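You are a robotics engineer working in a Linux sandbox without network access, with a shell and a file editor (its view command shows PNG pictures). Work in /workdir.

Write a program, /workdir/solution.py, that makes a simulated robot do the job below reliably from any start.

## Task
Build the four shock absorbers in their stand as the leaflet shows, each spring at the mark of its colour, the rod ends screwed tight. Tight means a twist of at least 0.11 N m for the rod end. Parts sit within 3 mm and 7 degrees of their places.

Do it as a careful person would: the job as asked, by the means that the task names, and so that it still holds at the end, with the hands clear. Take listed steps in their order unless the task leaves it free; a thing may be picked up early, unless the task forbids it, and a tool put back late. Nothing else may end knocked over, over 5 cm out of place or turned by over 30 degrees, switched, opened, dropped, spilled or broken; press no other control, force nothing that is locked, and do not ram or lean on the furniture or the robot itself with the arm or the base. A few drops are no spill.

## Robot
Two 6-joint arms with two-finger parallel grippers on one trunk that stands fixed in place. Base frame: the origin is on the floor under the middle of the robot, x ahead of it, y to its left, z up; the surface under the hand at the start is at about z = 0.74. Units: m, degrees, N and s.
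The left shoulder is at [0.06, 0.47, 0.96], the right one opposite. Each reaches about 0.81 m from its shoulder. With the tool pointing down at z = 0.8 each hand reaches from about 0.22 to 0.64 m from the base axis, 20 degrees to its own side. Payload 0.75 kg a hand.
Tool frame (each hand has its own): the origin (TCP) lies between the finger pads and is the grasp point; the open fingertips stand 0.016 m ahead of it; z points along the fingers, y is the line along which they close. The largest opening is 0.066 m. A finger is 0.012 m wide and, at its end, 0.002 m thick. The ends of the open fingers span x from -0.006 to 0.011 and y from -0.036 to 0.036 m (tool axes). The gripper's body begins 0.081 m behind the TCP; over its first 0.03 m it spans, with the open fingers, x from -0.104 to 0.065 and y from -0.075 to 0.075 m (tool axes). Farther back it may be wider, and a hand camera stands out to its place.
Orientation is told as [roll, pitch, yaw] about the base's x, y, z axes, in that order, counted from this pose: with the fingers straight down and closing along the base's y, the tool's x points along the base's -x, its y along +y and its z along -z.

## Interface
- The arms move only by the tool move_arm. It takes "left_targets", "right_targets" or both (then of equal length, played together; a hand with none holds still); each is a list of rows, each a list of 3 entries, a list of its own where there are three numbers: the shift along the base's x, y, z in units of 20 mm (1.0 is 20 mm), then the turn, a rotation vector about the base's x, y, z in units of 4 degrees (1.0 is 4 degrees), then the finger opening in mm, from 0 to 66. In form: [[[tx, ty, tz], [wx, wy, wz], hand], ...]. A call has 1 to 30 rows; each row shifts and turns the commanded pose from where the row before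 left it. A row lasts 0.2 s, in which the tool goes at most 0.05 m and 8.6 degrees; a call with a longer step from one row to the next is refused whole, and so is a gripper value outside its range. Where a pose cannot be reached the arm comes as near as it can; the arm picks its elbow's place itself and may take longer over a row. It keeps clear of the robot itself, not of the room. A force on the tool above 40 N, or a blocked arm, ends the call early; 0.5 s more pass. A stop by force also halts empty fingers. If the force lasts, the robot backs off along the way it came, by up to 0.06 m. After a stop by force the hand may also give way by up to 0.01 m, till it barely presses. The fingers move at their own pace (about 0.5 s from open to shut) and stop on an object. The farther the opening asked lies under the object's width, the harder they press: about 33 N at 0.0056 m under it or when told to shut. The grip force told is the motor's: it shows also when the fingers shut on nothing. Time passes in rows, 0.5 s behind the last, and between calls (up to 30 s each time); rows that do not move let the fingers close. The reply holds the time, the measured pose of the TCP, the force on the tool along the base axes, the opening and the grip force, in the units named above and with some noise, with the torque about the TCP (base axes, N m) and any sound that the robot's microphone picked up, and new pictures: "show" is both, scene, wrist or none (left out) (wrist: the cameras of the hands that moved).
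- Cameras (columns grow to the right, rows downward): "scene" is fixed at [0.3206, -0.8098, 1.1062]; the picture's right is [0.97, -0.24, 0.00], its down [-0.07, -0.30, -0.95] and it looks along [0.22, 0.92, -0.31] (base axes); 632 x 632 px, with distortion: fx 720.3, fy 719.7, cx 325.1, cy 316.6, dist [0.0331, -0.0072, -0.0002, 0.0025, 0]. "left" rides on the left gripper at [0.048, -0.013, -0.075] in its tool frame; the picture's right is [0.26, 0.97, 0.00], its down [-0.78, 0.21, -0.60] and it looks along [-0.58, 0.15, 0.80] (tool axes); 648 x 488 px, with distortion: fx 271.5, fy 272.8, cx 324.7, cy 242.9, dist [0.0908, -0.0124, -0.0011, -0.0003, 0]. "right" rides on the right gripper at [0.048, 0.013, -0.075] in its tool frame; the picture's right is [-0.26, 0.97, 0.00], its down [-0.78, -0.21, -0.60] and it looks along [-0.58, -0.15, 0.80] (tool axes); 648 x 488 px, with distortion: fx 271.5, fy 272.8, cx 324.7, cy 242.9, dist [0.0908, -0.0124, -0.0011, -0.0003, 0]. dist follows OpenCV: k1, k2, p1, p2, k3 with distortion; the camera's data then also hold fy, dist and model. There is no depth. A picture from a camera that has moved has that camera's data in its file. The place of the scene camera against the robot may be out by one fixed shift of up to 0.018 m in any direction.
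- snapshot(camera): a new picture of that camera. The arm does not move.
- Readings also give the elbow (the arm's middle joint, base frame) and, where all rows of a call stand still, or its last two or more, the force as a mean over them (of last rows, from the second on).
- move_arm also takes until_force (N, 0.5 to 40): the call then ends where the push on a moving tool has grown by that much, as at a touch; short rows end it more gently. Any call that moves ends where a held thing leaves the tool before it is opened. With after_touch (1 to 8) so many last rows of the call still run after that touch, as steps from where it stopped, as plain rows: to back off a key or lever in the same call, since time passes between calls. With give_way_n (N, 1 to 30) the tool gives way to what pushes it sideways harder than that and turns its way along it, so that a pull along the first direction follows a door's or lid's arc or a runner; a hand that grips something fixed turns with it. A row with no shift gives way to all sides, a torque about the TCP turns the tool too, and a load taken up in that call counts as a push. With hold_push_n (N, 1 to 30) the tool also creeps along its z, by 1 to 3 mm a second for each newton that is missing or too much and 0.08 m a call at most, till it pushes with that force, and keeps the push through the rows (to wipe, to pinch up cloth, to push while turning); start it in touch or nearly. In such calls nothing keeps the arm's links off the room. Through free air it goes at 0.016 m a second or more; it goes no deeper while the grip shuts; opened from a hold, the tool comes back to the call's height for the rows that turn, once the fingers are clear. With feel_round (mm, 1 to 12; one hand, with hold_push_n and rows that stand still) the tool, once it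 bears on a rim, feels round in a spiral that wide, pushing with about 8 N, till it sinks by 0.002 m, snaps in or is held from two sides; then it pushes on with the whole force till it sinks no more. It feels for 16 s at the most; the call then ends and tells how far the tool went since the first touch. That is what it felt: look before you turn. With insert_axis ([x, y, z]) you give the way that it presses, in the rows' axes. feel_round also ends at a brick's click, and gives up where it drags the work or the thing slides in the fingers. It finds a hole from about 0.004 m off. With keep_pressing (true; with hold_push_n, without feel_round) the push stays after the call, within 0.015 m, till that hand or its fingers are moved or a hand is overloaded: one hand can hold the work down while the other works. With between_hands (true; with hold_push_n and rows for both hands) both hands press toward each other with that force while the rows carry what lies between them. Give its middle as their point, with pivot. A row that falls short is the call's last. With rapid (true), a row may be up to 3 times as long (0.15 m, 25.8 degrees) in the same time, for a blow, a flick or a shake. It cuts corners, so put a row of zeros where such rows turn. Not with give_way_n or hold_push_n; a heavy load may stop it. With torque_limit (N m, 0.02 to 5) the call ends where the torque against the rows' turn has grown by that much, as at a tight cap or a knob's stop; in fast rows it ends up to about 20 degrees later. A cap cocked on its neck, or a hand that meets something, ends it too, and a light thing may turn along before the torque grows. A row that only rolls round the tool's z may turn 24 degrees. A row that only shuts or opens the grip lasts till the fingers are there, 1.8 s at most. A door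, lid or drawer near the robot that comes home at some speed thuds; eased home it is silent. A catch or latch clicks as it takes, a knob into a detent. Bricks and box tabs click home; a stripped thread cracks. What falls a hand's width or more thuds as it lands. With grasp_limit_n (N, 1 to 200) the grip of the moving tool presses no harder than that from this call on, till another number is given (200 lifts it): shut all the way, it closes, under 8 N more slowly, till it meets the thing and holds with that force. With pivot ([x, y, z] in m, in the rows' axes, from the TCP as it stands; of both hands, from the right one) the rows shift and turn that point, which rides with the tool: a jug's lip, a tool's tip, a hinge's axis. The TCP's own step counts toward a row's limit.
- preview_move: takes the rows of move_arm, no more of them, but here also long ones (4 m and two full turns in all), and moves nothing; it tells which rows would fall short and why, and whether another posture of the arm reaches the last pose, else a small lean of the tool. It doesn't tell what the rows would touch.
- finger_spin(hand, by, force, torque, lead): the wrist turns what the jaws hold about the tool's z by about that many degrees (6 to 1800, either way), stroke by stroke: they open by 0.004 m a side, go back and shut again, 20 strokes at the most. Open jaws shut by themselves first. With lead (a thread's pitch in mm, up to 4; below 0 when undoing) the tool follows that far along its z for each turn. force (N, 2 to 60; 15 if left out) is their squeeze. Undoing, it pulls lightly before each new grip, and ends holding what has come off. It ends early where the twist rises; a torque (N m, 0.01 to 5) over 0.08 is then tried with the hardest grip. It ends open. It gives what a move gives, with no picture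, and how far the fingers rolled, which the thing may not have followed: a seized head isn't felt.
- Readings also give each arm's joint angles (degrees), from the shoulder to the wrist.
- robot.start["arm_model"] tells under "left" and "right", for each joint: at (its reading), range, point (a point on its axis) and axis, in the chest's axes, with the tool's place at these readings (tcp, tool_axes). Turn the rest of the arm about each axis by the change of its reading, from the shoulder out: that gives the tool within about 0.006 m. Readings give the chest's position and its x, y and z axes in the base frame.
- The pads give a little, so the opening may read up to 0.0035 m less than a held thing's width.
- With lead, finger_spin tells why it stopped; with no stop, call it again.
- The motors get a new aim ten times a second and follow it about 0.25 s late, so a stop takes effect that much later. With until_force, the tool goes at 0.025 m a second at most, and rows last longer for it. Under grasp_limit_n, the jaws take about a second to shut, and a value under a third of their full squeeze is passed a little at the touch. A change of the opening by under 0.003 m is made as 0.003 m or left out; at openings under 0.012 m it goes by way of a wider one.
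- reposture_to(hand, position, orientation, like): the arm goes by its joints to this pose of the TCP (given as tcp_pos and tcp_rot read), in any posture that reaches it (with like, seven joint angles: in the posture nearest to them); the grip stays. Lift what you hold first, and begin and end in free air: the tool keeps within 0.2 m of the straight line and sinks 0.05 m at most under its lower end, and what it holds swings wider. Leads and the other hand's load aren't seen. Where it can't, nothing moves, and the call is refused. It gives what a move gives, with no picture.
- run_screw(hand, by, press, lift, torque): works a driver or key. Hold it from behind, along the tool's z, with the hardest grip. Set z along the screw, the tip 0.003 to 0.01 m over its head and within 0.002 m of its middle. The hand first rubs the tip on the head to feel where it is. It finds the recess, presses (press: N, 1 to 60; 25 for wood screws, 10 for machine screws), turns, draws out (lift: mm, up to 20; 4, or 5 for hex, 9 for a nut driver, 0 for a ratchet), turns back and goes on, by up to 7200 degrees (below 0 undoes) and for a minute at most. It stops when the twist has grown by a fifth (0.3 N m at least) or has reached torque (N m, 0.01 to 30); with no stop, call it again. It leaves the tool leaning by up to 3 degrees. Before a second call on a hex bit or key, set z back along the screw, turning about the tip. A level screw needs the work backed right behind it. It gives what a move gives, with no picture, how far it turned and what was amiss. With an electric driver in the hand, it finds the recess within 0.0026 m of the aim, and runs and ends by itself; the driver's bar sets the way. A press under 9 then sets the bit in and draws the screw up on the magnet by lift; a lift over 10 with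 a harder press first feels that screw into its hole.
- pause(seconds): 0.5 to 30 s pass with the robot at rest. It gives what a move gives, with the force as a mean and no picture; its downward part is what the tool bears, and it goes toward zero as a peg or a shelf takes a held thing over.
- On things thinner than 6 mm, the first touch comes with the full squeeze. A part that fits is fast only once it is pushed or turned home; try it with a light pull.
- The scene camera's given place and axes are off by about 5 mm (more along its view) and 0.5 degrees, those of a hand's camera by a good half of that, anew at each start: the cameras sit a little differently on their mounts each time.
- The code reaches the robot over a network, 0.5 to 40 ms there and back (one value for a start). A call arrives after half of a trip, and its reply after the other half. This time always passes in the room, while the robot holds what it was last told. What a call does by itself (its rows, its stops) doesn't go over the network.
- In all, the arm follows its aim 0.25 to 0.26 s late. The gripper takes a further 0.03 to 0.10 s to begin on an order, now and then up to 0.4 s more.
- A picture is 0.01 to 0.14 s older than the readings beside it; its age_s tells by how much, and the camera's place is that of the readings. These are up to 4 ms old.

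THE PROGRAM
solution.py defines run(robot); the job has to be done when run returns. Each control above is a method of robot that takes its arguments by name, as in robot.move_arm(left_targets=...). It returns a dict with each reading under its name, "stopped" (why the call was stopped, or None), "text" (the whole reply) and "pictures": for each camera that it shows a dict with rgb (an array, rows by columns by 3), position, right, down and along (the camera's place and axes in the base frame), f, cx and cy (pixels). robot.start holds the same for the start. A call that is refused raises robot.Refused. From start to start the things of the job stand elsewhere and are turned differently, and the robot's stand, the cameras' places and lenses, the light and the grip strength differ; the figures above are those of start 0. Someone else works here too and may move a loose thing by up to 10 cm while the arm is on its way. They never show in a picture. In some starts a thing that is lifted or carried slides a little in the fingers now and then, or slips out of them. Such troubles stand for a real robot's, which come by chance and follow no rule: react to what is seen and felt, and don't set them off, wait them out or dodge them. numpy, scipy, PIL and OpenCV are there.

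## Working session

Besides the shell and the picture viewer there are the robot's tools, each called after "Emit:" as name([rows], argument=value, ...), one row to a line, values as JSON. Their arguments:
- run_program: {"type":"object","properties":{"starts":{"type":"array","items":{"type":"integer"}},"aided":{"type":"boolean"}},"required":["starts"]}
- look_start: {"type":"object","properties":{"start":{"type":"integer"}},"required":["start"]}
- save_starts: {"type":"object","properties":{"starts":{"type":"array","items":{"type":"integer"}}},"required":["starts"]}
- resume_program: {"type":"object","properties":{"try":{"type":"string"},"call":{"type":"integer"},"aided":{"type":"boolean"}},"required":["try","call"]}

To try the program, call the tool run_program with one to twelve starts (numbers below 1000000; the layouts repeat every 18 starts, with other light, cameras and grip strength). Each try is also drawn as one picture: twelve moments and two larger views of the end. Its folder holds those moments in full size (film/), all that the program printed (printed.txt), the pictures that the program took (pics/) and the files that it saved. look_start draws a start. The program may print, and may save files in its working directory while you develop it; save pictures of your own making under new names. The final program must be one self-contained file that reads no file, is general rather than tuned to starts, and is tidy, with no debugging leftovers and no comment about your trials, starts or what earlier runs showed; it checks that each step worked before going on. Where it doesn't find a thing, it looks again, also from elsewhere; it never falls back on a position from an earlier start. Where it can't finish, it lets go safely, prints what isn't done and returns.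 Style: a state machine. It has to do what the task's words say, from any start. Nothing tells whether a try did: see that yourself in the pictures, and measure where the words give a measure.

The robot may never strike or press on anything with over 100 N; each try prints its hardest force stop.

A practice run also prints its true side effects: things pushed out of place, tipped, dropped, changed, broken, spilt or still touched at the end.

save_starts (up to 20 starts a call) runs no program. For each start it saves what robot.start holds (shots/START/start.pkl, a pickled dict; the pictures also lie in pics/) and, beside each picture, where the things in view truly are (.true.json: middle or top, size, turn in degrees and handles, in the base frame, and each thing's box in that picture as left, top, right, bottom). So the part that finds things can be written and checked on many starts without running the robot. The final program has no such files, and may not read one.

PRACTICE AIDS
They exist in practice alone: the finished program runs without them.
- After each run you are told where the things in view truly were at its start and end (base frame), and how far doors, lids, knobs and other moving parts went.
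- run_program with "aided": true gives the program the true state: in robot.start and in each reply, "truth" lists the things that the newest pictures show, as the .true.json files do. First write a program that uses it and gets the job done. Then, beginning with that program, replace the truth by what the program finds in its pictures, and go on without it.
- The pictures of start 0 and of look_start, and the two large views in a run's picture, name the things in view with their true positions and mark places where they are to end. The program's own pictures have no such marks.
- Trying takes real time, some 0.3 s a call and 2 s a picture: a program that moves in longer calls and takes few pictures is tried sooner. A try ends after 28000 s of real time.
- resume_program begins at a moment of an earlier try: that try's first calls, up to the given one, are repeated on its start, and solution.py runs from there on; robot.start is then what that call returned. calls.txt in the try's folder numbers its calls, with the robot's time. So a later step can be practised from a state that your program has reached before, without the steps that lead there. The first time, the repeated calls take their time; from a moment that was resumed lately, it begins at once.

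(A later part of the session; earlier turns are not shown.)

```bash
cd /workdir; cat src/00*.py src/10_geometry.py src/20_vision.py
```

```text
"""Build four shock absorbers in their stand.

Lengths are in mm, angles in degrees, poses are 4 x 4 matrices. The world frame sits on the board under
the middle of the stand: z up, y along the row of slots toward the red mark.
"""
import itertools

import cv2
import numpy as np
from scipy.spatial import ConvexHull
from scipy.spatial.transform import Rotation

cv2.setNumThreads(1)
UP = np.array([0.0, 0.0, 1.0])


# ---------------------------------------------------------------- geometry

def spin(axis, degrees):
    """Turn about the x, y or z axis (0, 1, 2); takes arrays of angles too."""
    angle = np.radians(np.asarray(degrees, float))
    pose = np.tile(np.eye(4), angle.shape + (1, 1))
    i, j = (axis + 1) % 3, (axis + 2) % 3
    pose[..., i, i] = pose[..., j, j] = np.cos(angle)
    pose[..., j, i] = np.sin(angle)
    pose[..., i, j] = -np.sin(angle)
    return pose


def rx(degrees):
    return spin(0, degrees)


def ry(degrees):
    return spin(1, degrees)


def rz(degrees):
    return spin(2, degrees)


def shift(x, y, z):
    pose = np.eye(4)
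    pose[:3, 3] = x, y, z
    return pose


def raised(pose, height):
    return shift(0, 0, height) @ pose


def inverse(pose):
    return np.linalg.inv(pose)


def carry(pose, points):
    """Points of a frame, given in that frame's parent."""
    return np.asarray(points, float) @ np.swapaxes(pose[..., :3, :3], -1, -2) + (
        pose[..., None, :3, 3] if pose.ndim > 2 else pose[:3, 3])


def twist(vector):
    """Pose from a shift and a rotation vector."""
    pose = shift(*vector[:3])
    pose[:3, :3] = cv2.Rodrigues(np.radians(np.asarray(vector[3:], float)))[0]
    return pose


def untwist(pose):
    turn = Rotation.from_matrix(pose[..., :3, :3]).as_rotvec(degrees=True)
    return np.concatenate([pose[..., :3, 3], turn], -1)


def nudged(pose, vector):
    """The pose shifted, and turned about its own origin, along its parent's axes."""
    moved = twist(np.r_[0, 0, 0, vector[3:]]) @ pose
    moved[:3, 3] = pose[:3, 3] + vector[:3]
    return moved


def gap(start, end):
    """The vector that nudges one pose into the other."""
    vector = untwist(end @ inverse(start))
    vector[..., :3] = end[..., :3, 3] - start[..., :3, 3]
    return vector


def length(vector):
    return np.linalg.norm(vector, axis=-1)


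def unit(vector):
    return vector / np.maximum(length(vector), 1e-12)[..., None]


def angle_between(a, b):
    return np.degrees(np.arccos(np.clip((unit(a) * unit(b)).sum(-1), -1, 1)))


def box_corners(xs, ys, zs):
    return np.array(list(itertools.product(xs, ys, zs)), float)


def ring_points(radius, z, count):
    angle = np.arange(count) * 2 * np.pi / count
    return np.c_[radius * np.cos(angle), radius * np.sin(angle), np.full(count, float(z))]


class Solid:
    """A convex body, kept as the planes of its faces."""

    def __init__(self, corners, planes=None):
        self.corners = np.asarray(corners, float)
        self.planes = np.unique(ConvexHull(corners).equations.round(6), axis=0) if planes is None else planes

    def at(self, pose):
        return Solid(carry(pose, self.corners), self.planes @ inverse(pose))

    def distance(self, points):
        """Distance from the nearest face's plane; negative inside."""
        return (points @ self.planes[:, :3].T + self.planes[:, 3]).max(-1)

    def hides(self, eye, points, margin):
        """Which lines of sight pass through the body grown by the margin."""
        room = margin - (self.planes[:, :3] @ eye + self.planes[:, 3])
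        rate = (points - eye) @ self.planes[:, :3].T
        reach = room / np.where(abs(rate) < 1e-9, 1e-9, rate)
        enter = np.where(rate < 0, reach, 0).max(-1)
        leave = np.where(rate >= 0, reach, 1).min(-1)
        return np.maximum(enter, 0) < np.minimum(leave, 1)


def box(xs, ys, zs):
    return Solid(box_corners(xs, ys, zs))


def drum(radius, low, high, sides=16):
    return Solid(np.vstack([ring_points(radius, low, sides), ring_points(radius, high, sides)]))


# ---------------------------------------------------------------- pictures

def sample(image, pixels):
    """Interpolated values of an image at an array of (column, row) places."""
    flat = pixels.reshape(-1, 2).astype(np.float32)
    padded = np.resize(flat, (len(flat) // 1024 + 1, 1024, 2))
    values = cv2.remap(image, padded, None, cv2.INTER_LINEAR, borderMode=cv2.BORDER_REPLICATE)
    return values.reshape((-1,) + image.shape[2:])[:len(flat)].reshape(pixels.shape[:-1] + image.shape[2:])


class View:
    """A picture, the pose of its camera, and the bodies known to be in the way."""

    def __init__(self, picture, pose, screens=()):
        self.rgb = np.asarray(picture["rgb"])[..., :3].astype(np.float32)
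        self.focal = np.array([picture["f"], picture.get("fy", picture["f"])])
        self.centre = np.array([picture["cx"], picture["cy"]])
        self.lens = np.array(picture.get("dist", [0, 0, 0, 0, 0]), float)
        self.pose = pose
        self.screens = list(screens)

    @property
    def eye(self):
        return self.pose[:3, 3]

    def move_to(self, pose):
        """Correct the camera's pose; the screens ride along."""
        change = pose @ inverse(self.pose)
        self.screens = [screen.at(change) for screen in self.screens]
        self.pose = pose

    def project(self, points):
        local = (points - self.eye) @ self.pose[:3, :3]
        depth = np.maximum(local[..., 2], 1e-3)
        x, y = np.clip(local[..., 0] / depth, -2, 2), np.clip(local[..., 1] / depth, -2, 2)
        k1, k2, p1, p2, k3 = self.lens
        r2 = np.minimum(x * x + y * y, 3.0)
        scale = 1 + r2 * (k1 + r2 * (k2 + r2 * k3))
        u = x * scale + 2 * p1 * x * y + p2 * (r2 + 2 * x * x)
        v = y * scale + 2 * p2 * x * y + p1 * (r2 + 2 * y * y)
        return np.stack([u, v], -1) * self.focal + self.centre

    def rays(self, pixels):
        matrix = np.array([[self.focal[0], 0, self.centre[0]], [0, self.focal[1], self.centre[1]], [0, 0, 1]])
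        flat = cv2.undistortPointsIter(np.array(pixels, float).reshape(-1, 1, 2), matrix, self.lens, None, None,
                                       (cv2.TERM_CRITERIA_COUNT, 20, 0)).reshape(-1, 2)
        return np.c_[flat, np.ones(len(flat))] @ self.pose[:3, :3].T

    def on_level(self, pixels, z):
        rays = self.rays(pixels)
        return self.eye + rays * (z - self.eye[2]) / np.minimum(rays[:, 2:], -1e-3)

    def shows(self, points, others=(), margin=1.0):
        """Which points lie in the picture with nothing known in front of them."""
        pixels = self.project(points)
        seen = ((pixels > 3) & (pixels < np.array(self.rgb.shape[1::-1]) - 4)).all(-1)
        for solid in itertools.chain(self.screens, others):
            seen[seen] = ~solid.hides(self.eye, points[seen], margin)
        return seen


class Outline:
    """Points on a body's edges, with the edge's direction, its outer side, and the change of colour across it.

    The colour is a weighting of red, green and blue that rises outward; all zeros stands for any change.
    """

    def __init__(self, points, along, outward, colour):
        self.points, self.along, self.outward, self.colour = (
            np.array(np.broadcast_to(np.asarray(a, float), np.shape(points))) for a in (points, along, outward, colour))

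    def __getitem__(self, keep):
        return Outline(self.points[keep], self.along[keep], self.outward[keep], self.colour[keep])

    def __len__(self):
        return len(self.points)

    def at(self, pose):
        turn = pose[:3, :3].T
        return Outline(carry(pose, self.points), self.along @ turn, self.outward @ turn, self.colour)

    @staticmethod
    def join(pieces):
        return Outline(*(np.vstack([getattr(piece, field) for piece in pieces])
                         for field in ("points", "along", "outward", "colour")))

    @staticmethod
    def line(start, end, count, outward, colour):
        start, end = np.array(start, float), np.array(end, float)
        return Outline(np.linspace(start, end, count + 2)[1:-1], unit(end - start), outward, colour)

    @staticmethod
    def rectangle(xs, ys, z, counts, colour):
        return Outline.join(
            [Outline.line((x, ys[0], z), (x, ys[1], z), counts[0], (side, 0, 0), colour) for x, side in zip(xs, (-1, 1))]
            + [Outline.line((xs[0], y, z), (xs[1], y, z), counts[1], (0, side, 0), colour) for y, side in zip(ys, (-1, 1))])

    def traced(self, view):
        """Pixels, and unit vectors along and across the edge in the picture."""
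        pixels = view.project(self.points)
        along = unit(view.project(self.points + 0.1 * self.along) - pixels)
        across = along[:, ::-1] * [1, -1]
        side = ((view.project(self.points + 0.1 * self.outward) - pixels) * across).sum(1)
        return pixels, along, across * np.where(side < 0, -1, 1)[:, None]


ANY = np.zeros(3)
LIGHTER = np.full(3, 0.5)
DARKER = -LIGHTER
EDGE_STEP = 0.5


def edge_profiles(view, outline, radius):
    """Strength of the expected edge at offsets across each outline point."""
    pixels, along, across = outline.traced(view)
    offsets = np.arange(-radius - 1.5, radius + 1.51, EDGE_STEP)
    places = pixels[:, None] + across[:, None] * offsets[:, None]
    profile = sum(sample(view.rgb, places + k * along[:, None]) for k in (-1, 0, 1)) / 3
    change = profile[:, 2:] - profile[:, :-2]
    signed = (change * outline.colour[:, None]).sum(2)
    strength = np.where(outline.colour.any(1)[:, None], signed, length(change))
    return pixels, across, offsets[1:-1], strength


def find_edges(view, outline, radius, weakest=4.0):
    """The edge nearest each outline point: where it is, the way across it, and whether there is one."""
    pixels, across, offsets, strength = edge_profiles(view, outline, radius)
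    before, here, after = strength[:, :-2], strength[:, 1:-1], strength[:, 2:]
    peaks = np.where((here >= before) & (here >= after) & (here > weakest), np.sqrt(abs(here)), 0)
    rows = np.arange(len(pixels))
    best = np.argmax(peaks * np.exp(-0.5 * (offsets[1:-1] / radius) ** 2), 1)
    a, b, c = before[rows, best], here[rows, best], after[rows, best]
    offset = offsets[1:-1][best] + EDGE_STEP * np.clip((a - c) / (2 * (a - 2 * b + c) - 1e-9), -1, 1)
    return pixels + across * offset[:, None], across, peaks[rows, best] > 0


def edge_slopes(view, points, across, pivot):
    """Pixels across the edge for each mm and degree by which the body is nudged."""
    pixels = view.project(points)
    slope = np.stack([((view.project(points + 0.01 * e) - pixels) * across).sum(1) / 0.01 for e in np.eye(3)], 1)
    return np.hstack([slope, np.radians(np.cross(points - pivot, slope))])


class Fit:
    """A pose, its covariance as a nudge, and how many outline points were looked for and found."""

    def __init__(self, pose, spread, sought=0, found=0):
        self.pose, self.sought, self.found = pose, sought, found
        self.spread = np.diag(np.square(spread)) if np.ndim(spread) == 1 else spread

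    @property
    def share(self):
        return self.found / max(self.sought, 1)


EDGE_NOISE = 0.7


def fit_outline(view, outline_at, guess, radii, weakest=4.0):
    """Pull a pose onto the picture's edges, in ever narrower searches; outline_at gives the visible outline."""
    prior = np.linalg.inv(guess.spread)
    pose, weight, miss, outline = guess.pose, prior, np.zeros(0), ()
    for radius in radii:
        outline = outline_at(pose)
        if len(outline) < 6:
            return Fit(guess.pose, guess.spread)
        targets, across, present = find_edges(view, outline, radius, weakest)
        own = carry(inverse(pose), outline.points[present])
        targets, across = targets[present], across[present]
        for scale in (radius / 2, radius / 3, radius / 4, radius / 4):
            points = carry(pose, own)
            miss = ((targets - view.project(points)) * across).sum(1)
            slopes = edge_slopes(view, points, across, pose[:3, 3])
            trust = 1 / (1 + (miss / scale) ** 2) / max(EDGE_NOISE, scale) ** 2
            weight = prior + slopes.T @ (slopes * trust[:, None])
            pose = nudged(pose, np.linalg.solve(weight, slopes.T @ (miss * trust) + prior @ gap(pose, guess.pose)))
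    return Fit(pose, np.linalg.inv(weight), len(outline), int((abs(miss) < 0.8).sum()))

cat: 'src/00*.py': No such file or directory
```

```bash
cd /workdir; cat src/30_arm.py src/40_stand.py
```

```text
# ---------------------------------------------------------------- arms

SHOULDER = (60.0, 470.0, 960.0)
ELBOW = (59.5, 0.0, 300.0)
FOREARM, HAND = 300.0, 199.7
JOINT_LOW = np.array([-170.0, -95, 30, -168, 10, -170])
JOINT_HIGH = np.array([170.0, 67.5, 170, 168, 120, 170])
COMMAND_LOW = np.array([-174.0, -103, 16, -174, 3, -174])
COMMAND_HIGH = np.array([174.0, 69.5, 177, 174, 125, 174])
SAG = np.array([0, 1.25, 1.1, 6.0, 7.0, 0])
FRICTION = np.array([0.12, 0.8, 0.46, 0.2, 0.26, 0.15])
RUN_UP = np.array([0.3, 0.9, 0.5, 0.45, 0.45, 0.4])
ROW_SHIFT, ROW_TURN, CALL_ROWS = 45.0, 8.0, 30
WIDEST = 66.0
NOMINAL_MOUNT = np.array([[-0.2560, -0.7756, -0.5770, 48.3], [0.9667, -0.2055, -0.1527, 12.8],
                          [-0.0005, -0.5969, 0.8023, -74.7], [0, 0, 0, 1]])
FINGER_TIP = 15.9
FINGER_BLADE = Solid([(-0.7, 0, FINGER_TIP), (9.5, 0, FINGER_TIP), (-0.7, 2, FINGER_TIP), (9.5, 2, FINGER_TIP),
                      (15.4, 2.5, -15), (15.4, 15.1, -15), (-13, 15, -15), (-28, 6, -58), (-28, 24, -58),
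                      (24, 5, -58), (24, 24, -58)])
FINGER_KNUCKLE = drum(12, 2, 22, 10).at(shift(22, 0, -45) @ rx(-90))
MIRROR = np.diag([1.0, -1, 1, 1])


def finger_solids(opening):
    return [solid.at(side @ shift(0, opening / 2, 0))
            for side in (np.eye(4), MIRROR) for solid in (FINGER_BLADE, FINGER_KNUCKLE)]


def finger_outline(opening):
    half = Outline.join([
        Outline.line((-0.72, 0.08, FINGER_TIP), (-20.8, 5.55, -40), 26, (-1, -1, 0), LIGHTER),
        Outline.line((0.5, 0.08, FINGER_TIP), (8.5, 0.08, FINGER_TIP), 7, (0, -1, 0.5), LIGHTER),
        Outline.line((9.5, 0.58, FINGER_TIP), (15.4, 15.1, -15), 18, (1, 0.5, 1), LIGHTER)]).at(shift(0, opening / 2, 0))
    return Outline.join([half, half.at(MIRROR)])


def links(sign, joints):
    """Frames of the shoulder, the elbow, the wrist and the tool in the base frame."""
    q = np.moveaxis(np.asarray(joints, float), -1, 0)
    shoulder = shift(SHOULDER[0], -sign * SHOULDER[1], SHOULDER[2]) @ rz(sign * q[0]) @ ry(q[1])
    elbow = shoulder @ shift(*ELBOW) @ ry(q[2])
    wrist = elbow @ shift(0, 0, FOREARM) @ rz(sign * q[3]) @ ry(q[4])
    return shoulder, elbow, wrist, wrist @ rz(sign * q[5]) @ shift(0, 0, HAND)


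def joints_for(sign, tool):
    """Joint angles, elbow up and wrist bent forward, for tool poses in the base frame; NaN out of reach."""
    wrist = tool[..., :3, 3] - HAND * tool[..., :3, 2] - [SHOULDER[0], -sign * SHOULDER[1], SHOULDER[2]]
    upper, crank = np.hypot(ELBOW[0], ELBOW[2]), np.arctan2(ELBOW[0], ELBOW[2])
    cosine = (length(wrist) ** 2 - upper ** 2 - FOREARM ** 2) / (2 * upper * FOREARM)
    bend = np.arccos(np.where(abs(cosine) <= 1, cosine, np.nan))
    waist = np.degrees(np.arctan2(wrist[..., 1], wrist[..., 0]))
    lift = np.degrees(np.arctan2(length(wrist[..., :2]), wrist[..., 2]) - crank
                      - np.arctan2(FOREARM * np.sin(bend), upper + FOREARM * cosine))
    elbow = np.degrees(bend + crank)
    rest = ry(-lift - elbow) @ rz(-waist) @ tool
    return np.stack([sign * waist, lift, elbow, sign * np.degrees(np.arctan2(rest[..., 1, 2], rest[..., 0, 2])),
                     np.degrees(np.arccos(np.clip(rest[..., 2, 2], -1, 1))),
                     sign * np.degrees(np.arctan2(rest[..., 2, 1], -rest[..., 2, 0]))], -1)


def weight_levers(sign, joints):
    """Lever of the arm's own weight on each joint, in m of the hand's weight."""
    shoulder, elbow, wrist, tool = links(sign, joints)
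    s, e, w = shoulder[..., :3, 3], elbow[..., :3, 3], wrist[..., :3, 3]
    hand, fore, upper = w + 90 * tool[..., :3, 2], (e + w) / 2, (s + e) / 2

    def lever(point, origin, axis):
        return (np.cross(point - origin, -UP) * axis).sum(-1) / 1000

    pitch = shoulder[..., :3, 1]
    none = np.zeros(s.shape[:-1])
    return np.stack([none, lever(hand, s, pitch) + 0.9 * lever(fore, s, pitch) + 0.8 * lever(upper, s, pitch),
                     lever(hand, e, pitch) + 0.9 * lever(fore, e, pitch), sign * lever(hand, w, elbow[..., :3, 2]),
                     lever(hand, w, wrist[..., :3, 1]), none], -1)


def hanging(heading, tilt, roll=0):
    """Tool orientation with the fingers tilted from straight down toward the heading."""
    return rz(heading) @ ry(180 - np.asarray(tilt)) @ rz(roll)


class Calibration:
    """Where the tool truly is for given joint readings, learnt from the camera's views of the stand.

    The unknowns are the joints' offsets, their give under the arm's weight, the base's place and the tool's.
    """
    DOUBT = np.array([1.5, 1.5, 1.5, 4, 4, 3] + [0.01, 1.5, 1.5, 4, 4, 0.01]
                     + [12, 12, 3, 0.15, 0.15, 1.5] + [1.5, 1.5, 2.5, 0.3, 0.3, 0.3])

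    def __init__(self, sign, base):
        self.sign, self.base = sign, base
        self.values = np.zeros(len(self.DOUBT))
        self.sightings = []

    def tool(self, joints, values=None):
        values = self.values if values is None else values
        true = joints + values[:6] + values[6:12] * weight_levers(self.sign, joints)
        return twist(values[12:18]) @ self.base @ links(self.sign, true)[3] @ twist(values[18:])

    def joints(self, tool):
        values = self.values
        true = joints_for(self.sign, inverse(twist(values[12:18]) @ self.base) @ tool @ inverse(twist(values[18:])))
        read = true - values[:6]
        for _ in range(2):
            read = true - values[:6] - values[6:12] * weight_levers(self.sign, read)
        return read

    def learn(self, joints, tool, spread):
        """Add a measured tool pose; sightings from postures like this one count the most."""
        self.sightings = self.sightings[:8] + self.sightings[8:][-30:] + [(joints, tool, spread)]
        postures, tools, spreads = (np.array(column) for column in zip(*self.sightings))
        far = 1 - np.exp(-length((postures - joints) * [1, 1, 1, 0.4, 0.4, 0.4]) / 25)
        slack = (0.15 + 0.55 * far)[:, None] * [1, 1, 1, 0.3, 0.3, 0.3]
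        whiten = np.linalg.inv(np.linalg.cholesky(spreads + slack[:, None] ** 2 * np.eye(6)))

        def misses(values):
            return (whiten @ gap(self.tool(postures, values), tools)[..., None])[..., 0]

        for step in range(3 if len(postures) < 8 else 1):
            miss = misses(self.values)
            trust = np.repeat(1 / (1 + (length(miss) / 6) ** 2), 6) if len(postures) > 3 else np.ones(miss.size)
            slopes = np.stack([(miss - misses(self.values + 0.01 * e)).ravel() / 0.01
                               for e in np.eye(len(self.values))], 1)
            weight = slopes.T @ (slopes * trust[:, None]) + np.diag(self.DOUBT ** -2.0)
            self.values = self.values + np.linalg.solve(
                weight, slopes.T @ (miss.ravel() * trust) - self.values / self.DOUBT ** 2)


class Blocked(Exception):
    """The robot ended a move early."""


class Arm:
    """One arm, moved in the world frame with the lag of its joints made good."""

    def __init__(self, robot, name, base):
        self.robot, self.name = robot, name
        self.sign = 1 if name == "right" else -1
        self.model = Calibration(self.sign, base)
        self.mount = NOMINAL_MOUNT if self.sign > 0 else MIRROR @ NOMINAL_MOUNT @ np.diag([-1.0, 1, 1, 1])
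        self.trim = np.zeros((2, 6))
        self.asked = WIDEST
        self.read(robot.start)
        self.command = self.joints.copy()

    def read(self, reply):
        self.reply = reply
        pose = shift(*np.array(reply[self.name + "_tcp_pos"]) * 1000)
        pose[:3, :3] = Rotation.from_euler("xyz", reply[self.name + "_tcp_rot"], degrees=True).as_matrix()
        self.joints = joints_for(self.sign, pose @ ry(180))
        if np.isnan(self.joints).any():
            self.joints = np.delete(reply[self.name + "_joint angles"], 2)
        self.opening = reply[self.name + "_grip_width"] * 1000

    @property
    def tool(self):
        return self.model.tool(self.joints)

    def can_reach(self, joints):
        return ((joints > JOINT_LOW) & (joints < JOINT_HIGH)).all(-1)

    def reposture(self, joints):
        """Go by the robot's own planner, after which the commanded pose is known exactly."""
        pose = links(self.sign, joints)[3] @ ry(180)
        angles = Rotation.from_matrix(pose[:3, :3]).as_euler("xyz", degrees=True)
        self.read(self.robot.reposture_to(hand=self.name, position=(pose[:3, 3] / 1000).tolist(),
                                          orientation=angles.tolist(), like=np.insert(joints, 2, 0).tolist()))
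        self.command = np.array(joints, float)

    def lag(self, joints, way):
        """How far the command has to lead a joint that is moving the given way."""
        return way * FRICTION - SAG * weight_levers(self.sign, joints) + np.where(way > 0, *self.trim)

    def follow(self, path, rest=0, picture=False, gain=0.4, **options):
        """Lead the joints along a path, one row to each of its points."""
        commands, reached, lead = [self.command], self.joints.copy(), self.command - self.joints
        way = np.zeros(6)
        for joints in path:
            moving = abs(joints - reached) > 0.02
            way = np.where(moving, np.sign(joints - reached), way)
            reached = np.where(moving, joints, reached)
            commands.append(reached + np.where(way == 0, lead, self.lag(reached, way)))
        commands[1:] = np.clip(commands[1:], COMMAND_LOW, COMMAND_HIGH)
        self.play(np.array(commands), rest, picture, **options)
        surprise = (self.command - self.joints - self.lag(self.joints, way)) * abs(way)
        surprise /= max(1.0, abs(surprise).max() / 0.8)
        self.trim = np.clip(self.trim + gain * surprise * np.where([way > 0, way < 0], 1, 0.6), -1.5, 1.5)

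    def play(self, commands, rest, picture=False, **options):
        """Send commanded joint angles as rows, split where a row would be too long."""
        poses = links(self.sign, commands)[3]
        steps = gap(poses[:-1], poses[1:]) if len(poses) > 1 else np.zeros((0, 6))
        rows = []
        for step in steps:
            pieces = int(max(length(step[:3]) / 49.5, length(step[3:]) / 8.5)) + 1
            rows += [[(step[:3] / pieces / 20).tolist(), (step[3:] / pieces / 4).tolist(), self.asked]] * pieces
        rows += [[[0, 0, 0], [0, 0, 0], self.asked]] * rest
        self.command = commands[-1]
        if len(steps):
            options.setdefault("give_way_n", 30)
        for first in range(0, len(rows), CALL_ROWS):
            if picture and first + CALL_ROWS >= len(rows):
                options["show"] = "wrist"
            self.read(self.robot.move_arm(**{self.name + "_targets": rows[first:first + CALL_ROWS]}, **options))
            if self.reply["stopped"]:
                self.command = self.joints + self.lag(self.joints, np.ones(6)) - FRICTION
                raise Blocked(self.reply["stopped"])

    def paced(self, path, fastest=1.0):
        """A finely divided joint path resampled to rows that start and end gently."""
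        poses = links(self.sign, path)[3]
        steps = gap(poses[:-1], poses[1:])
        cost = np.maximum.reduce([length(steps[:, :3]) / ROW_SHIFT, length(steps[:, 3:]) / ROW_TURN,
                                  abs(np.diff(path, axis=0)).max(1) / 12]) / fastest
        clock = np.r_[0, np.cumsum(cost + 1e-9)]
        rows = np.r_[0.45, np.ones(max(int(np.ceil(clock[-1] - 1.2)), 0)), 0.55, 0.2]
        ticks = np.cumsum(rows) / rows.sum() * clock[-1]
        return np.stack([np.interp(ticks, clock, column) for column in path.T], 1)

    def straight(self, goal, start=None):
        """Joint path that takes the tool straight to a pose."""
        start = self.tool if start is None else start
        vector = gap(start, goal)
        count = int(max(length(vector[:3]) / 5, length(vector[3:]) / 2)) + 2
        return self.model.joints(np.array([nudged(start, vector * t) for t in np.linspace(0, 1, count)]))

    def slide(self, goal, speed=15.0, **options):
        """Move the tool straight to a pose, by about so many mm a row."""
        path = self.straight(goal)
        if np.isnan(path).any():
            raise Blocked("out of reach")
        self.follow(self.paced(path, speed / ROW_SHIFT), **options)

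    def land(self, goal, point=(0, 0, 0), tolerance=0.4, tries=5):
        """Put a point of the tool where it is in the goal pose; says whether that worked.

        Every try ends with each joint moving as it will in a descent, so that its friction repeats itself.
        """
        joints = self.model.joints(goal)
        way = np.where(self.model.joints(raised(goal, -5)) > joints, 1.0, -1.0)
        if np.isnan(joints).any():
            raise Blocked("out of reach")
        for attempt in range(tries):
            self.follow([joints - way * RUN_UP * share for share in (1, 1, 0.4, 0.1, 0)], rest=1, gain=0.7 if attempt else 0.9)
            error = carry(self.tool, point) - carry(goal, point)
            if length(error[:2]) < tolerance * (1 + 0.15 * attempt) and abs(error[2]) < 1.2 + 0.3 * attempt:
                return True
        return False

    def sink(self, depth, speed=2.0, **options):
        """Go straight down with the joints' lag left as it is; gives how far the tool really went."""
        start = self.tool
        rows = int(np.ceil(abs(depth) / speed))
        path = self.model.joints(np.array([raised(start, -step) for step in np.linspace(0, depth, rows + 1)]))
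        if np.isnan(path).any():
            raise Blocked("out of reach")
        self.play(np.clip(self.command + path - path[0], COMMAND_LOW, COMMAND_HIGH), 1, **options)
        return start[2, 3] - self.tool[2, 3]

    def grip(self, opening, force=None, picture=False):
        self.asked = float(np.clip(opening, 0, WIDEST))
        options = {"grasp_limit_n": force} if force else {}
        self.play(self.command[None], 1, picture, **options)

    def view(self, picture=None):
        """The hand camera's picture that came with the last reply, or a new one."""
        picture = picture or (self.reply.get("pictures") or {}).get(self.name)
        if picture is None:
            self.play(self.command[None], 1, True)
            picture = self.reply["pictures"][self.name]
        tool = self.tool
        return View(picture, tool @ self.mount, [solid.at(tool) for solid in finger_solids(self.opening)])

    def find_mount(self, view):
        """Measure where the camera sits on the hand by the outline of the open fingers."""
        outline = finger_outline(self.opening)
        own = View({"rgb": view.rgb, "f": view.focal[0], "fy": view.focal[1], "cx": view.centre[0],
                    "cy": view.centre[1], "dist": view.lens}, self.mount)
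        own.rgb = 60 * np.log(view.rgb + 20)

        def visible(pose):
            placed = outline.at(pose @ shift(*-self.mount[:3, 3]))
            return placed[own.shows(placed.points)]

        fit = fit_outline(own, visible, Fit(shift(*self.mount[:3, 3]), [4, 4, 4, 0.3, 0.3, 0.3]), (24, 20, 12, 6, 3), 8)
        own.rgb = view.rgb
        fit = fit_outline(own, visible, Fit(fit.pose, [2, 2, 2, 0.3, 0.3, 0.3]), (2, 2))
        if fit.found > 50:
            self.mount = inverse(fit.pose @ shift(*-self.mount[:3, 3])) @ self.mount
        return fit.found > 50


# ---------------------------------------------------------------- the stand

BOARD_HEIGHT = 749.0
PLATE_TOP, BLOCK_TOP = 8.2, 20.8
SLOTS = (-72.0, -24.0, 24.0, 72.0)
LABEL_X, LABEL_Y = (-38.75, -21.6), (6.0, 90.0)
STAND_BLOCK = box((-17.45, 17.45), (-97.5, 97.5), (0, BLOCK_TOP))
STAND_PLATE = box((-41.1, 40.8), (-103.9, 103.9), (0, PLATE_TOP))
STAND_OUTLINE = Outline.join(
    [Outline.rectangle(LABEL_X, LABEL_Y, PLATE_TOP, (28, 8), (0, 0.5, 0.5)),
     Outline.rectangle(LABEL_X, (-LABEL_Y[1], -LABEL_Y[0]), PLATE_TOP, (28, 8), (0, 0, 1)),
     Outline.rectangle((-41.1, 40.8), (-103.9, 103.9), PLATE_TOP, (40, 16), (0, 0, -1)),
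     Outline.rectangle((-17.45, 17.45), (-97.5, 97.5), BLOCK_TOP, (40, 8), DARKER)]
    + [Outline.rectangle((-4.1, 4.1), (y - 6.55, y + 6.55), BLOCK_TOP, (5, 3), LIGHTER) for y in SLOTS])


def search_labels(view, reach, turns):
    """Match the red and the yellow mark against the picture laid flat; gives a score and the stand's pose."""
    cell = 2.0
    smooth = cv2.GaussianBlur(view.rgb, (0, 0), 1) + 8
    red = np.clip(np.log(smooth[..., 0] / smooth[..., 1]) - 0.3, 0, 0.8)
    yellow = np.clip(np.log(smooth[..., 1] / smooth[..., 2]) - 0.6, 0, 0.8) * (red < 0.2)
    ticks = np.arange(-reach - 120, reach + 121, cell)
    grid = np.stack(np.meshgrid(ticks, ticks, [PLATE_TOP], indexing="ij"), -1)[:, :, 0]
    pixels = view.project(grid)
    inside = ((pixels > 0) & (pixels < view.rgb.shape[1::-1])).all(-1)
    flats = [sample(layer, pixels) * inside for layer in (red, yellow)]
    ticks = np.arange(-120, 121, cell)
    patch = np.stack(np.meshgrid(ticks, ticks, [0], indexing="ij"), -1)[:, :, 0]
    best = (-np.inf, None)
    for turn, size in itertools.product(turns, (0.88, 1.0, 1.13)):
        own = carry(rz(-turn), patch) / size
        scores = []
        for flat, side in zip(flats, (1, -1)):
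            outside = np.maximum(abs(own[..., 0] - np.mean(LABEL_X)) - np.ptp(LABEL_X) / 2,
                                 abs(side * own[..., 1] - np.mean(LABEL_Y)) - np.ptp(LABEL_Y) / 2)
            inner, rim = outside < 0, (outside > 1) & (outside < 8)
            kernel = (inner / inner.sum() - rim / rim.sum()).astype(np.float32)
            scores.append(cv2.matchTemplate(flat.astype(np.float32), kernel, cv2.TM_CCORR))
        score = np.minimum(*scores) + 0.5 * sum(scores)
        i, j = np.unravel_index(np.argmax(score), score.shape)
        if score[i, j] > best[0]:
            place = np.array([i * cell - reach, j * cell - reach, 0])
            best = (score[i, j], shift(*(view.eye + (place - view.eye) / size)) @ rz(turn))
    return best


def fit_stand(view, guess, radii, others=()):
    def visible(pose):
        outline = STAND_OUTLINE.at(pose)
        outline = outline[~STAND_BLOCK.at(pose).hides(view.eye, outline.points, -0.2)]
        return outline[view.shows(outline.points, others, 2.0)]

    return fit_outline(view, visible, guess, radii)


def sight_stand(arm, view, guess, radii, others=()):
    """Take the camera's pose from the stand's edges and teach it to the arm's model."""
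    fit = fit_stand(view, guess, radii, others)
    if fit.found < 70 or fit.share < 0.4:
        return False
    view.move_to(inverse(fit.pose) @ view.pose)
    tool = view.pose @ inverse(arm.mount)
    lever = np.eye(6)
    lever[:3, 3:] = np.radians(np.cross(np.eye(3), tool[:3, 3])).T
    arm.model.learn(arm.joints, tool, 2 * lever @ fit.spread @ lever.T)
    return True
```

```bash
cd /workdir; cat src/50_parts.py src/60_plan.py dev/harness.py dev/probe.py dev/p2.py dev/logs.py
```

```text
# ---------------------------------------------------------------- parts

BOARD_X, BOARD_Y, TABLE_TOP = (-186.0, 140.0), (-300.0, 300.0), -9.0


def ground_at(points, margin=0.0):
    """Height of the board or the table under the points."""
    x, y = points[..., 0], points[..., 1]
    on_board = (x > BOARD_X[0] - margin) & (x < BOARD_X[1] + margin) & (y > BOARD_Y[0] - margin) & (y < BOARD_Y[1] + margin)
    return np.where(on_board, 0.0, TABLE_TOP)


def ball_chain(start, end, radius):
    count = int(length(np.subtract(end, start)) / max(radius, 4)) + 2
    return np.c_[np.linspace(start, end, count), np.full(count, radius)]


def upright_chain(low, high, radius):
    return ball_chain((0, 0, low), (0, 0, high), radius)


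def balls_at(pose, balls):
    return np.c_[carry(pose, balls[:, :3]), balls[:, 3]]


class Kind:
    """A kind of part. Its frame has the origin under its foot and z up, as it stands in the finished job."""

    def __init__(self, name, height, width, seat, balls):
        self.name, self.height, self.width, self.seat, self.balls = name, height, width, seat, balls


DAMPER = Kind("damper", 105, 17.5, 8.2, np.vstack([upright_chain(5, 6, 6), upright_chain(17, 18, 12.5),
                                                   upright_chain(27, 54, 9), upright_chain(63, 103, 2)]))
COLLAR = Kind("collar", 9, 24, 33.0, np.c_[ring_points(8.5, 4.5, 10), np.full(10, 5.0)])
SPRING = Kind("spring", 58, 23, 42.0, upright_chain(9, 49, 13))
CUP = Kind("cup", 14, 23, 93.0, np.c_[ring_points(6, 8, 8), np.full(8, 7.0)])
ROD_END = Kind("rod end", 24, 10, 107.0, upright_chain(4, 19, 6))


class Part:
    def __init__(self, kind, pose, colour=None):
        self.kind, self.pose, self.colour = kind, pose, colour
        self.slot = None

    @property
    def middle(self):
        return carry(self.pose, (0, 0, self.kind.height / 2))

    @property
    def tilt(self):
        return angle_between(self.pose[:3, 2], UP)

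    @property
    def balls(self):
        return balls_at(self.pose, self.kind.balls)


PEGS = [(65.6, -135.0 - 48 * i) for i in range(4)]
PINS = [(-94.4, -135.0 - 48 * i) for i in range(4)]
RACK_X, RACK_Y = (-21.0, 7.5), [135.0 + 48 * i for i in range(4)]
FIXED_BALLS = np.vstack(
    [ball_chain((x, -90, 12), (x, 90, 12), 9.5) for x in (-9, 9)]
    + [ball_chain((x, -98, 1), (x, 98, 1), 7.5) for x in (-36, -24, 24, 36)]
    + [[(x, y, 7, 9.5)] for x, y in PEGS] + [[(x, y, 4, 2.5)] for x, y in PINS]
    + [ball_chain((x, RACK_Y[0] - 13, 5), (x, RACK_Y[-1] + 13, 5), 4) for x in RACK_X]
    + [[(x, y + side, 13, 3)] for x in RACK_X for y in RACK_Y for side in (-11, 11)]
    + [[(245, 370, 10, 110)]])
LEAFLET_X, LEAFLET_LEAN = 188.0, 0.36


# ---------------------------------------------------------------- planning

HAND_BODY = [box((-32, 30), (-75, 75), (-100, -60)), box((28, 66), (-25, 25), (-97, -75)),
             Solid([(x, y, z) for x, z in ((-100, -98), (-110, -120), (-65, -139), (-30, -135), (-30, -115))
                    for y in (-25, 25)]), box((-36, 36), (-38, 38), (-225, -100))]
BODY_MARGIN = 6.0


def clearance(tools, opening, balls, ignore_tips=False):
    """Room to spare in mm for the hand at each of the tool poses."""
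    shape = tools.shape[:-2]
    tools = tools.reshape(-1, 4, 4)
    fingers = finger_solids(opening)
    room = np.full(len(tools), 40.0)
    for solids, margin in ((fingers, 0.0), (HAND_BODY, BODY_MARGIN)):
        own = np.vstack([solid.corners for solid in solids])
        corners = carry(tools, own)
        above = corners[..., 2] - ground_at(corners, 4)
        if ignore_tips:
            above = above + 8 * (own[:, 2] > 0)
        before = (LEAFLET_X + LEAFLET_LEAN * corners[..., 2] - corners[..., 0]) * 0.94
        room = np.minimum(room, np.minimum(above, before).min(-1) - margin)
    local = carry(inverse(tools), balls[:, :3])
    for solid, margin in [(solid, 0.0) for solid in fingers] + [(solid, BODY_MARGIN) for solid in HAND_BODY]:
        low, high = solid.corners.min(0), solid.corners.max(0)
        which, ball = np.nonzero(np.maximum(low - local, local - high).max(-1) - balls[:, 3] < 20 + margin)
        np.minimum.at(room, which, solid.distance(local[which, ball]) - balls[ball, 3] - margin)
    return np.minimum(room, 20).reshape(shape)


def joint_comfort(joints):
    """Zero for a posture well inside the arm's range, rising toward its ends, infinite outside."""
    inside = np.minimum(joints - JOINT_LOW, JOINT_HIGH - joints)
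    cost = (np.clip(1 - inside / [20, 8, 22, 20, 12, 15], 0, 1) ** 2 * [1, 2, 4, 1, 3, 1]).sum(-1)
    return np.where((inside > [0, 0.5, 3, 3, 2, 3]).all(-1), cost, np.inf)


class Grasp:
    """The tool's pose in a part's frame: the fingers slant to the part's axis, with the camera above or below."""

    def __init__(self, height, slant, camera_above, depth=14.0, across=4.4, cost=0.0):
        self.slant, self.camera_above, self.cost = slant, camera_above, cost
        self.tool = shift(0, 0, height) @ hanging(0, slant, 180 * camera_above) @ shift(-across, 0, -depth)


TURNS = np.arange(0, 360, 7.5)


def rate_poses(arm, tools, rises, opening, balls):
    """Cost and joint angles of tool poses that are approached from straight above."""
    stack = np.array([raised(tools, rise) for rise in rises])
    joints = arm.model.joints(stack)
    cost = joint_comfort(joints).max(0)
    cost[(abs(np.diff(joints, axis=0)) > 60).any((0, 2))] = np.inf
    usable = np.isfinite(cost)
    if usable.any():
        room = clearance(stack[:, usable], opening, balls, True).min(0)
        cost[usable] += np.where(room > 0.5, 6 * np.exp(-np.maximum(room, 0) / 4), np.inf)
    return cost, joints[0]




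# ================= development harness (not part of the final program)
import pickle, sys, types, zlib, os, time, traceback
np.set_printoptions(precision=2, suppress=True, linewidth=200)
def _register():
    m = types.ModuleType('sol'); sys.modules['sol'] = m
    for k, v in list(globals().items()):
        if isinstance(v, (type, types.FunctionType)) and getattr(v, '__module__', '') in (globals().get('__name__', 'builtins'), 'sol', 'builtins') and k[0] != '_':
            try: v.__module__ = 'sol'
            except TypeError: continue
            setattr(m, k, v)
def _slim(rep):
    o = {k: v for k, v in rep.items() if k != 'pictures'}
    o['pictures'] = {h: dict({k: v for k, v in p.items() if k != 'rgb'}, crc=zlib.crc32(np.ascontiguousarray(p['rgb']).tobytes())) for h, p in (rep.get('pictures') or {}).items()}
    return o
class Spy:
    def __init__(s, robot):
        s._r = robot; s.start = robot.start; s.Refused = robot.Refused; s.n = 0; s.last = robot.start; s.f = open('log.pkl', 'wb'); s.truth = robot.start.get('truth')
        s.note('call', name='start', args={}, rep=_slim(robot.start))
    def note(s, kind, **d):
        pickle.dump(dict(d, kind=kind, n=s.n), s.f); s.f.flush()
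    def __getattr__(s, name):
        if name.startswith('__'): raise AttributeError(name)
        def f(**k):
            rep = getattr(s._r, name)(**k); s.n += 1
            if 'clock' in rep: s.last = rep
            if rep.get('truth') is not None and rep.get('pictures'): s.truth = rep['truth']
            s.note('call', name=name, args=k, rep=_slim(rep)); return rep
        return f
class _P(pickle.Pickler):
    def persistent_id(s, o):
        if isinstance(o, Spy): return 'robot'
        if isinstance(o, dict) and 'pictures' in o and 'stopped' in o: return 'reply'
        if isinstance(o, View): return 'view'
def checkpoint(spy, state, tag=''):
    os.makedirs('ck', exist_ok=True)
    with open('ck/%04d.pkl' % spy.n, 'wb') as f: _P(f).dump(state)
def restore(spy, path):
    class U(pickle.Unpickler):
        def persistent_load(s, i): return {'robot': spy, 'reply': spy.start if spy else None, 'view': None}[i]
    return U(open(path, 'rb')).load()
class P: pass
def shot(st, arm, tag):
    v = arm.view(); pic = arm.reply['pictures'][arm.name]
    arm.robot.note('view', tag=tag, hand=arm.name, pose=v.pose, tool=arm.tool, mount=arm.mount, opening=arm.opening, crc=zlib.crc32(np.ascontiguousarray(pic['rgb']).tobytes()), S=st.S, truth=arm.reply.get('truth'))
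    return v
def fresh(st, arm, tag, sight=False):
    arm.play(arm.command[None], 1, True); v = shot(st, arm, tag)
    if sight:
        p0 = v.pose.copy(); ok = sight_stand(arm, v, Fit(np.eye(4), [3, 3, 3, 1, 1, 1]), (5, 3, 2, 2)); print('  sight', tag, ok, gap(p0, v.pose))
        if ok: shot(st, arm, tag + '+')
    return v
def things(st, spy, word):
    return [(np.array(t['centre']) * 1000 - st.S, t) for t in spy.truth if word in t['name']]
def near(st, spy, word, p):
    L = things(st, spy, word)
    return min(L, key=lambda a: length(a[0] - p)) if L else (np.full(3, np.nan), dict(tilt=None, yaw=None))
def tell(st, arm, tag, word=None, goal=None):
    r = arm.reply; s = '%s t=%.0f n=%d %s p=%s' % (tag, r['clock'], arm.robot.n, arm.name[0], arm.tool[:3, 3])
    if goal is not None: s += ' err=%s' % gap(goal, arm.tool)
    s += ' w=%.1f f=%.1f' % (arm.opening, r[arm.name + '_gripper_force'])
    if word:
        c, t = near(st, arm.robot, word, arm.tool[:3, 3]); s += ' | %s %s tilt %s yaw %s' % (word, c, t['tilt'], t['yaw'])
    print(s + ''.join(' [%s: %s]' % (k, r[k]) for k in r if 'sound' in k or 'reach' in k or 'hear' in k))
def jgo(arm, T, **k):
    q = arm.model.joints(T); assert arm.can_reach(q), ('unreachable', q)
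    arm.follow(arm.paced(np.linspace(arm.joints, q, 40)), **k)
def lifted(T, dz): return shift(0, 0, dz) @ T
def travel(arm, T, z=150, **k):
    A = arm.tool; A2 = lifted(A, max(0, z - A[2, 3])); B = lifted(T, max(0, z - T[2, 3]))
    path = np.vstack([arm.straight(A2), np.linspace(arm.model.joints(A2), arm.model.joints(B), 40), arm.straight(T, B)])
    assert not np.isnan(path).any(), 'unreachable'
    arm.follow(arm.paced(path), **k)
PARK = {'left': np.array([-10, 0, 95, 0, 80, 0.]), 'right': np.array([-10, 0, 95, 0, 80, 0.])}
def park(arm):
    A = arm.tool; A2 = lifted(A, max(0, 150 - A[2, 3]))
    arm.follow(arm.paced(np.vstack([arm.straight(A2), np.linspace(arm.model.joints(A2), PARK[arm.name], 40)])))
def setup(spy):
    st = P(); d = min([t['centre'] for t in spy.start['truth'] if 'damper' in t['name']], key=lambda c: c[1])
    st.S = np.array([d[0] * 1000 - 2.6, d[1] * 1000 - 135, 749]); st.parts = [true_part(st, t) for t in spy.start['truth']]
    st.arms = {h: Arm(spy, h, shift(*-st.S)) for h in ('left', 'right')}
    for a in st.arms.values():
        print('mount', a.find_mount(a.view())); a.reposture(PARK[a.name])
    for a in st.arms.values():
        s = a.sign
        for k, (az, tilt, roll, d) in enumerate(((30, 10, 0, 260), (65, 35, -30, 230), (10, 40, 30, 200), (40, 25, 60, 220), (45, 20, -70, 200))):
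            R = hanging(s * az, tilt, s * roll); T = R.copy(); T[:3, 3] = -R[:3, :3] @ (a.mount[:3, 3] + d * unit(np.array([-0.25, -0.1 * s, 1])))
            jgo(a, T, rest=2, picture=True); v = shot(st, a, 'cal'); G = search_labels(v, 50, np.arange(-6, 7, 3))[1] if k < 1 else np.eye(4)
            p0 = v.pose.copy(); ok = sight_stand(a, v, Fit(G, [8, 8, 20, 6, 6, 3] if k < 1 else [5, 5, 5, 2, 2, 2]), (10, 8, 6, 4, 2.5, 2)); print('cal', ok, '%.1f' % length(gap(p0, v.pose)[:3]), end=' ')
        park(a)
    return st
def watch(st, arm, point, az, tilt=35, d=190):
    R = hanging(az, tilt); T = R.copy(); T[:3, 3] = np.array(point) - R[:3, :3] @ (arm.mount[:3, 3] + d * unit(np.array([-0.28, -0.1 * arm.sign, 1])))
    travel(arm, T, rest=1)
def grasp_in_part(height, beta, depth=11, roll=0):
    """tool pose in the part's frame"""
    return shift(0, 0, height) @ hanging(0, beta, roll) @ shift(-3.5, 0, -depth)
def pick(st, a, T, word, opening, force, back=None):
    a.asked = opening; H = lifted(T, 45)
    travel(a, H, rest=1, picture=True); shot(st, a, word + ' hover'); tell(st, a, 'hover', word, H)
    a.slide(lifted(T, 14), 12); a.land(lifted(T, 12), (4, 0, 12), 0.6); a.sink(a.tool[2, 3] - T[2, 3], 3); tell(st, a, 'down', None, T)
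    a.grip(0, force); tell(st, a, 'grip'); a.play(a.command[None], 2, True); shot(st, a, word + ' shut'); tell(st, a, 'shut', word, T)
    a.slide(lifted(T, 50), 12, rest=1, picture=True); shot(st, a, word + ' up'); tell(st, a, 'up', word)
def run(robot):
    _register(); spy = Spy(robot)
    st = restore(spy, RESUME) if RESUME else setup(spy)
    def ck(tag): checkpoint(spy, st); print('CK', tag, spy.n)
    if not RESUME: ck('setup')
    try: stage(st, spy, st.arms['left'], st.arms['right'], ck)
    except Exception: print(traceback.format_exc()[-700:])
    ck('end')
KINDS = {'shock damper': DAMPER, 'preload collar': COLLAR, 'coil spring': SPRING, 'spring cup': CUP, 'rod end': ROD_END}
def true_part(st, t):
    k = KINDS[t['name']]; c = np.array(t['centre']) * 1000 - st.S
    T = shift(*c) @ (rz(t['yaw'] + 90) @ ry(t['tilt']) if t['tilt'] > 30 else np.eye(4)) @ shift(0, 0, -k.height / 2)
    if t['tilt'] < 30: T[2, 3] = t['foot_top_z'][0] * 1000 - st.S[2]
    return Part(k, T)
def world_balls(st, but=None):
    return np.vstack([FIXED_BALLS] + [p.balls for p in st.parts if p is not but])
def plan(st, arm, part, goal, grasps, rise, same_turn=False, show=False):
    B = world_balls(st, part); best = (np.inf,)
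    for g in grasps:
        A = part.pose @ rz(TURNS) @ g.tool; C = goal @ rz(TURNS) @ g.tool
        ca, qa = rate_poses(arm, A, (0, 15, 35, 60), part.kind.width + 16, B); ca[abs(A[:, 2, 1]) > 0.6] = np.inf
        cb, qb = rate_poses(arm, C, np.linspace(0, rise, 5), part.kind.width + 10, B)
        tot = ca[:, None] + cb[None] + g.cost + np.nan_to_num(abs(qa[:, None] - qb[None]).max(-1)) / 150
        if same_turn: tot[(TURNS[:, None] - TURNS[None]) % 180 != 0] = np.inf
        i, j = np.unravel_index(np.argmin(tot), tot.shape)
        if show: print('  g', g.slant, g.camera_above, '%.1f' % tot[i, j], TURNS[i], TURNS[j], qa[i].round(), qb[j].round())
        if tot[i, j] < best[0]: best = (tot[i, j], g, A[i], C[j])
    return best
def other(st, a): return st.arms['right' if a.name == 'left' else 'left']
def lower(st, a, depth, step, word):
    """sink in steps until blocked"""
    out = []; z0 = a.tool[2, 3]; c = 0
    while c < depth:
        a.sink(step, 2); c += step; out.append('%.1f' % (c - (z0 - a.tool[2, 3])))
        if c - (z0 - a.tool[2, 3]) > 4: break
    print('  shortfalls', *out, 'went %.1f' % (z0 - a.tool[2, 3]))
def leave(st, a, opening, back=30):
    a.grip(opening); a.play(a.command[None], 2)
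    T = a.tool; a.slide(T @ shift(0, 0, -back), 8, gain=0); a.slide(lifted(a.tool, max(10, 150 - a.tool[2, 3])), 25, gain=0)
def truths(st, spy, y):
    print('  truth', *['%s %s t%s y%s %s;' % (t['name'].split()[-1], np.array(t['centre']) * 1000 - st.S, t['tilt'], t['yaw'], (np.array(t['foot_top_z']) * 1000 - 749).round()) for t in spy.truth if length((np.array(t['centre']) * 1000 - st.S - [0, y, 0])[:2]) < 20 and 'stand' not in t['name']])
def best_plan(st, kind, goal, grasps, rise, parts=None):
    O = [(plan(st, a, p, goal, grasps, rise), a, p) for p in parts or st.parts if p.kind is kind and p.slot is None and p.tilt < 5 for a in st.arms.values()]
    (c, g, A, C), a, p = min(O, key=lambda o: o[0][0]); print(kind.name, a.name, '%.1f' % c, g.slant, g.camera_above, p.middle); return a, p, g, A, C
def look_at(st, o, y, z, tag):
    watch(st, o, (0, y, z), 75 * o.sign, 55, 200); fresh(st, o, tag, True); truths(st, o.robot, y)
RESUME = '/workdir/runs/016_start2/ck/0030.pkl'
def stage(st, spy, L, R, ck):
    y = SLOTS[2]; C = st.C
    L.land(lifted(C, 15), st.tip); lower(st, L, 24, 3, 'damper'); fresh(st, R, 'in'); truths(st, spy, y); fresh(st, L, 'in')
    leave(st, L, 32); fresh(st, R, 'stands'); truths(st, spy, y); park(L); park(R); st.p.pose = shift(0, y, 8.2); st.p.slot = 2; ck('damper')
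    for kind, seat, entry, gr, force in ((COLLAR, 31, 116, [Grasp(4, s, u, 13) for s in (25, 33, 40) for u in (0, 1)], 15),
                                 (SPRING, 40, 116, [Grasp(50, s, u, 12) for s in (25, 33, 40) for u in (0, 1)], 10),
                                 (CUP, 92, 116, [Grasp(9, s, u, 13) for s in (25, 33, 40) for u in (0, 1)], 15)):
        goal = shift(0, y, seat); B = st.p.kind.balls
        a, p, g, A, C = best_plan(st, kind, goal, gr, entry - seat + 8); o = other(st, a)
        pick(st, a, A, kind.name, 40, force); tip = inverse(g.tool)[:3, 3]
        T = lifted(C, entry - seat + 10); travel(a, T, 170, rest=1); T = lifted(C, entry - seat); a.slide(T, 5); a.land(T, tip)
        fresh(st, a, kind.name + ' near'); truths(st, spy, y); st.cur = (a.name, g, C, tip); ck(kind.name + ' near')
        lower(st, a, entry - seat + 8, 6 if kind is not CUP else 3, kind.name); fresh(st, a, kind.name + ' in'); truths(st, spy, y)
        leave(st, a, 36, 20); park(a); p.pose = goal; p.slot = 2
        look_at(st, R, y, 70, kind.name + ' done'); park(R); ck(kind.name)
import glob, pickle, zlib, json, os, sys
import numpy as np
from PIL import Image
exec(open('/workdir/dev/core_loader.py').read())
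def records(run):
    f = open(run + '/log.pkl', 'rb'); o = []
    while True:
        try: o.append(pickle.load(f))
        except Exception: return o
_idx = {}
def picture(run, crc):
    if run not in _idx:
        c = run + '/crc.json'
        if not os.path.exists(c):
            json.dump({zlib.crc32(np.array(Image.open(p).convert('RGB')).tobytes()): p for p in glob.glob(run + '/pics/*.png')}, open(c, 'w'))
        _idx[run] = json.load(open(c))
    p = _idx[run][str(crc)]; d = json.load(open(p[:-3] + 'json')); d['rgb'] = np.array(Image.open(p).convert('RGB')); return d
def view_of(run, r):
    return View(picture(run, r['crc']), r['pose'], [s.at(r['pose'] @ inverse(r['mount'])) for s in finger_solids(r['opening'])])
def views(run, word=''):
    return [r for r in records(run) if r['kind'] == 'view' and word in r['tag']]
def sheet(ims, cols, name='/tmp/a.png'):
    h = max(i.shape[0] for i in ims); w = max(i.shape[1] for i in ims); ims = [np.pad(i, ((0, h - i.shape[0]), (0, w - i.shape[1]), (0, 0))) for i in ims]
    ims += [ims[0] * 0] * (-len(ims) % cols)
    Image.fromarray(np.vstack([np.hstack(ims[i:i + cols]) for i in range(0, len(ims), cols)]).astype('u1')).save(name)
def bright(rgb, g=0.7): return (255 * (np.clip(rgb, 0, 255) / 255.) ** g).astype('u1')
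def label(im, t):
    im = np.ascontiguousarray(im); cv2.putText(im, t, (3, 14), 0, .5, (0, 255, 0), 1); return im
def crop(v, P, half, size=400, pts=None, g=0.7):
    """upright perspective crop around a world point, half width in mm"""
    P = np.array(P, float); f = unit(P - v.eye); a = unit(np.cross(f, UP)); b = np.cross(f, a); t = np.linspace(-half, half, size)
    uv = v.project(P + a * t[None, :, None] + b * t[:, None, None]).astype('f4')
    im = bright(cv2.remap(v.rgb, uv[..., 0], uv[..., 1], cv2.INTER_CUBIC), g)
    for Q, col in pts or []:
        if not len(Q): continue
        d = np.atleast_2d(Q) - v.eye; d = d / (d @ f)[:, None] * length(P - v.eye)
        for x, y in zip(d @ a, d @ b): cv2.circle(im, (int(round((x + half) / 2 / half * (size - 1) * 16)), int(round((y + half) / 2 / half * (size - 1) * 16))), 14, col, -1, cv2.LINE_AA, 4)
    return im
def flat(v, T, half, z0, z1, res=0.1, g=0.7, grid=5):
    """picture laid on the plane through a part's axis that faces the camera"""
    e = carry(inverse(T), v.eye); a = unit(np.array([-e[1], e[0], 0])); u = np.arange(-half, half, res); w = np.arange(z1, z0, -res)
    uv = v.project(carry(T, (a * u[None, :, None] + UP * w[:, None, None]).reshape(-1, 3))).reshape(len(w), len(u), 2).astype('f4')
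    im = bright(cv2.remap(v.rgb, uv[..., 0], uv[..., 1], cv2.INTER_CUBIC), g)
    for k in range(int(np.ceil(z0 / grid)) * grid, int(z1), grid):
        y = int(round((z1 - k) / res)); im[y - 1:y, ::4] = (0, 255, 0); cv2.putText(im, str(k), (0, y - 2), 0, .4, (0, 255, 0))
    for k in range(-int(half // grid) * grid, int(half), grid): im[::4, int(round((k + half) / res))] = (0, 255, 0)
    return im
```

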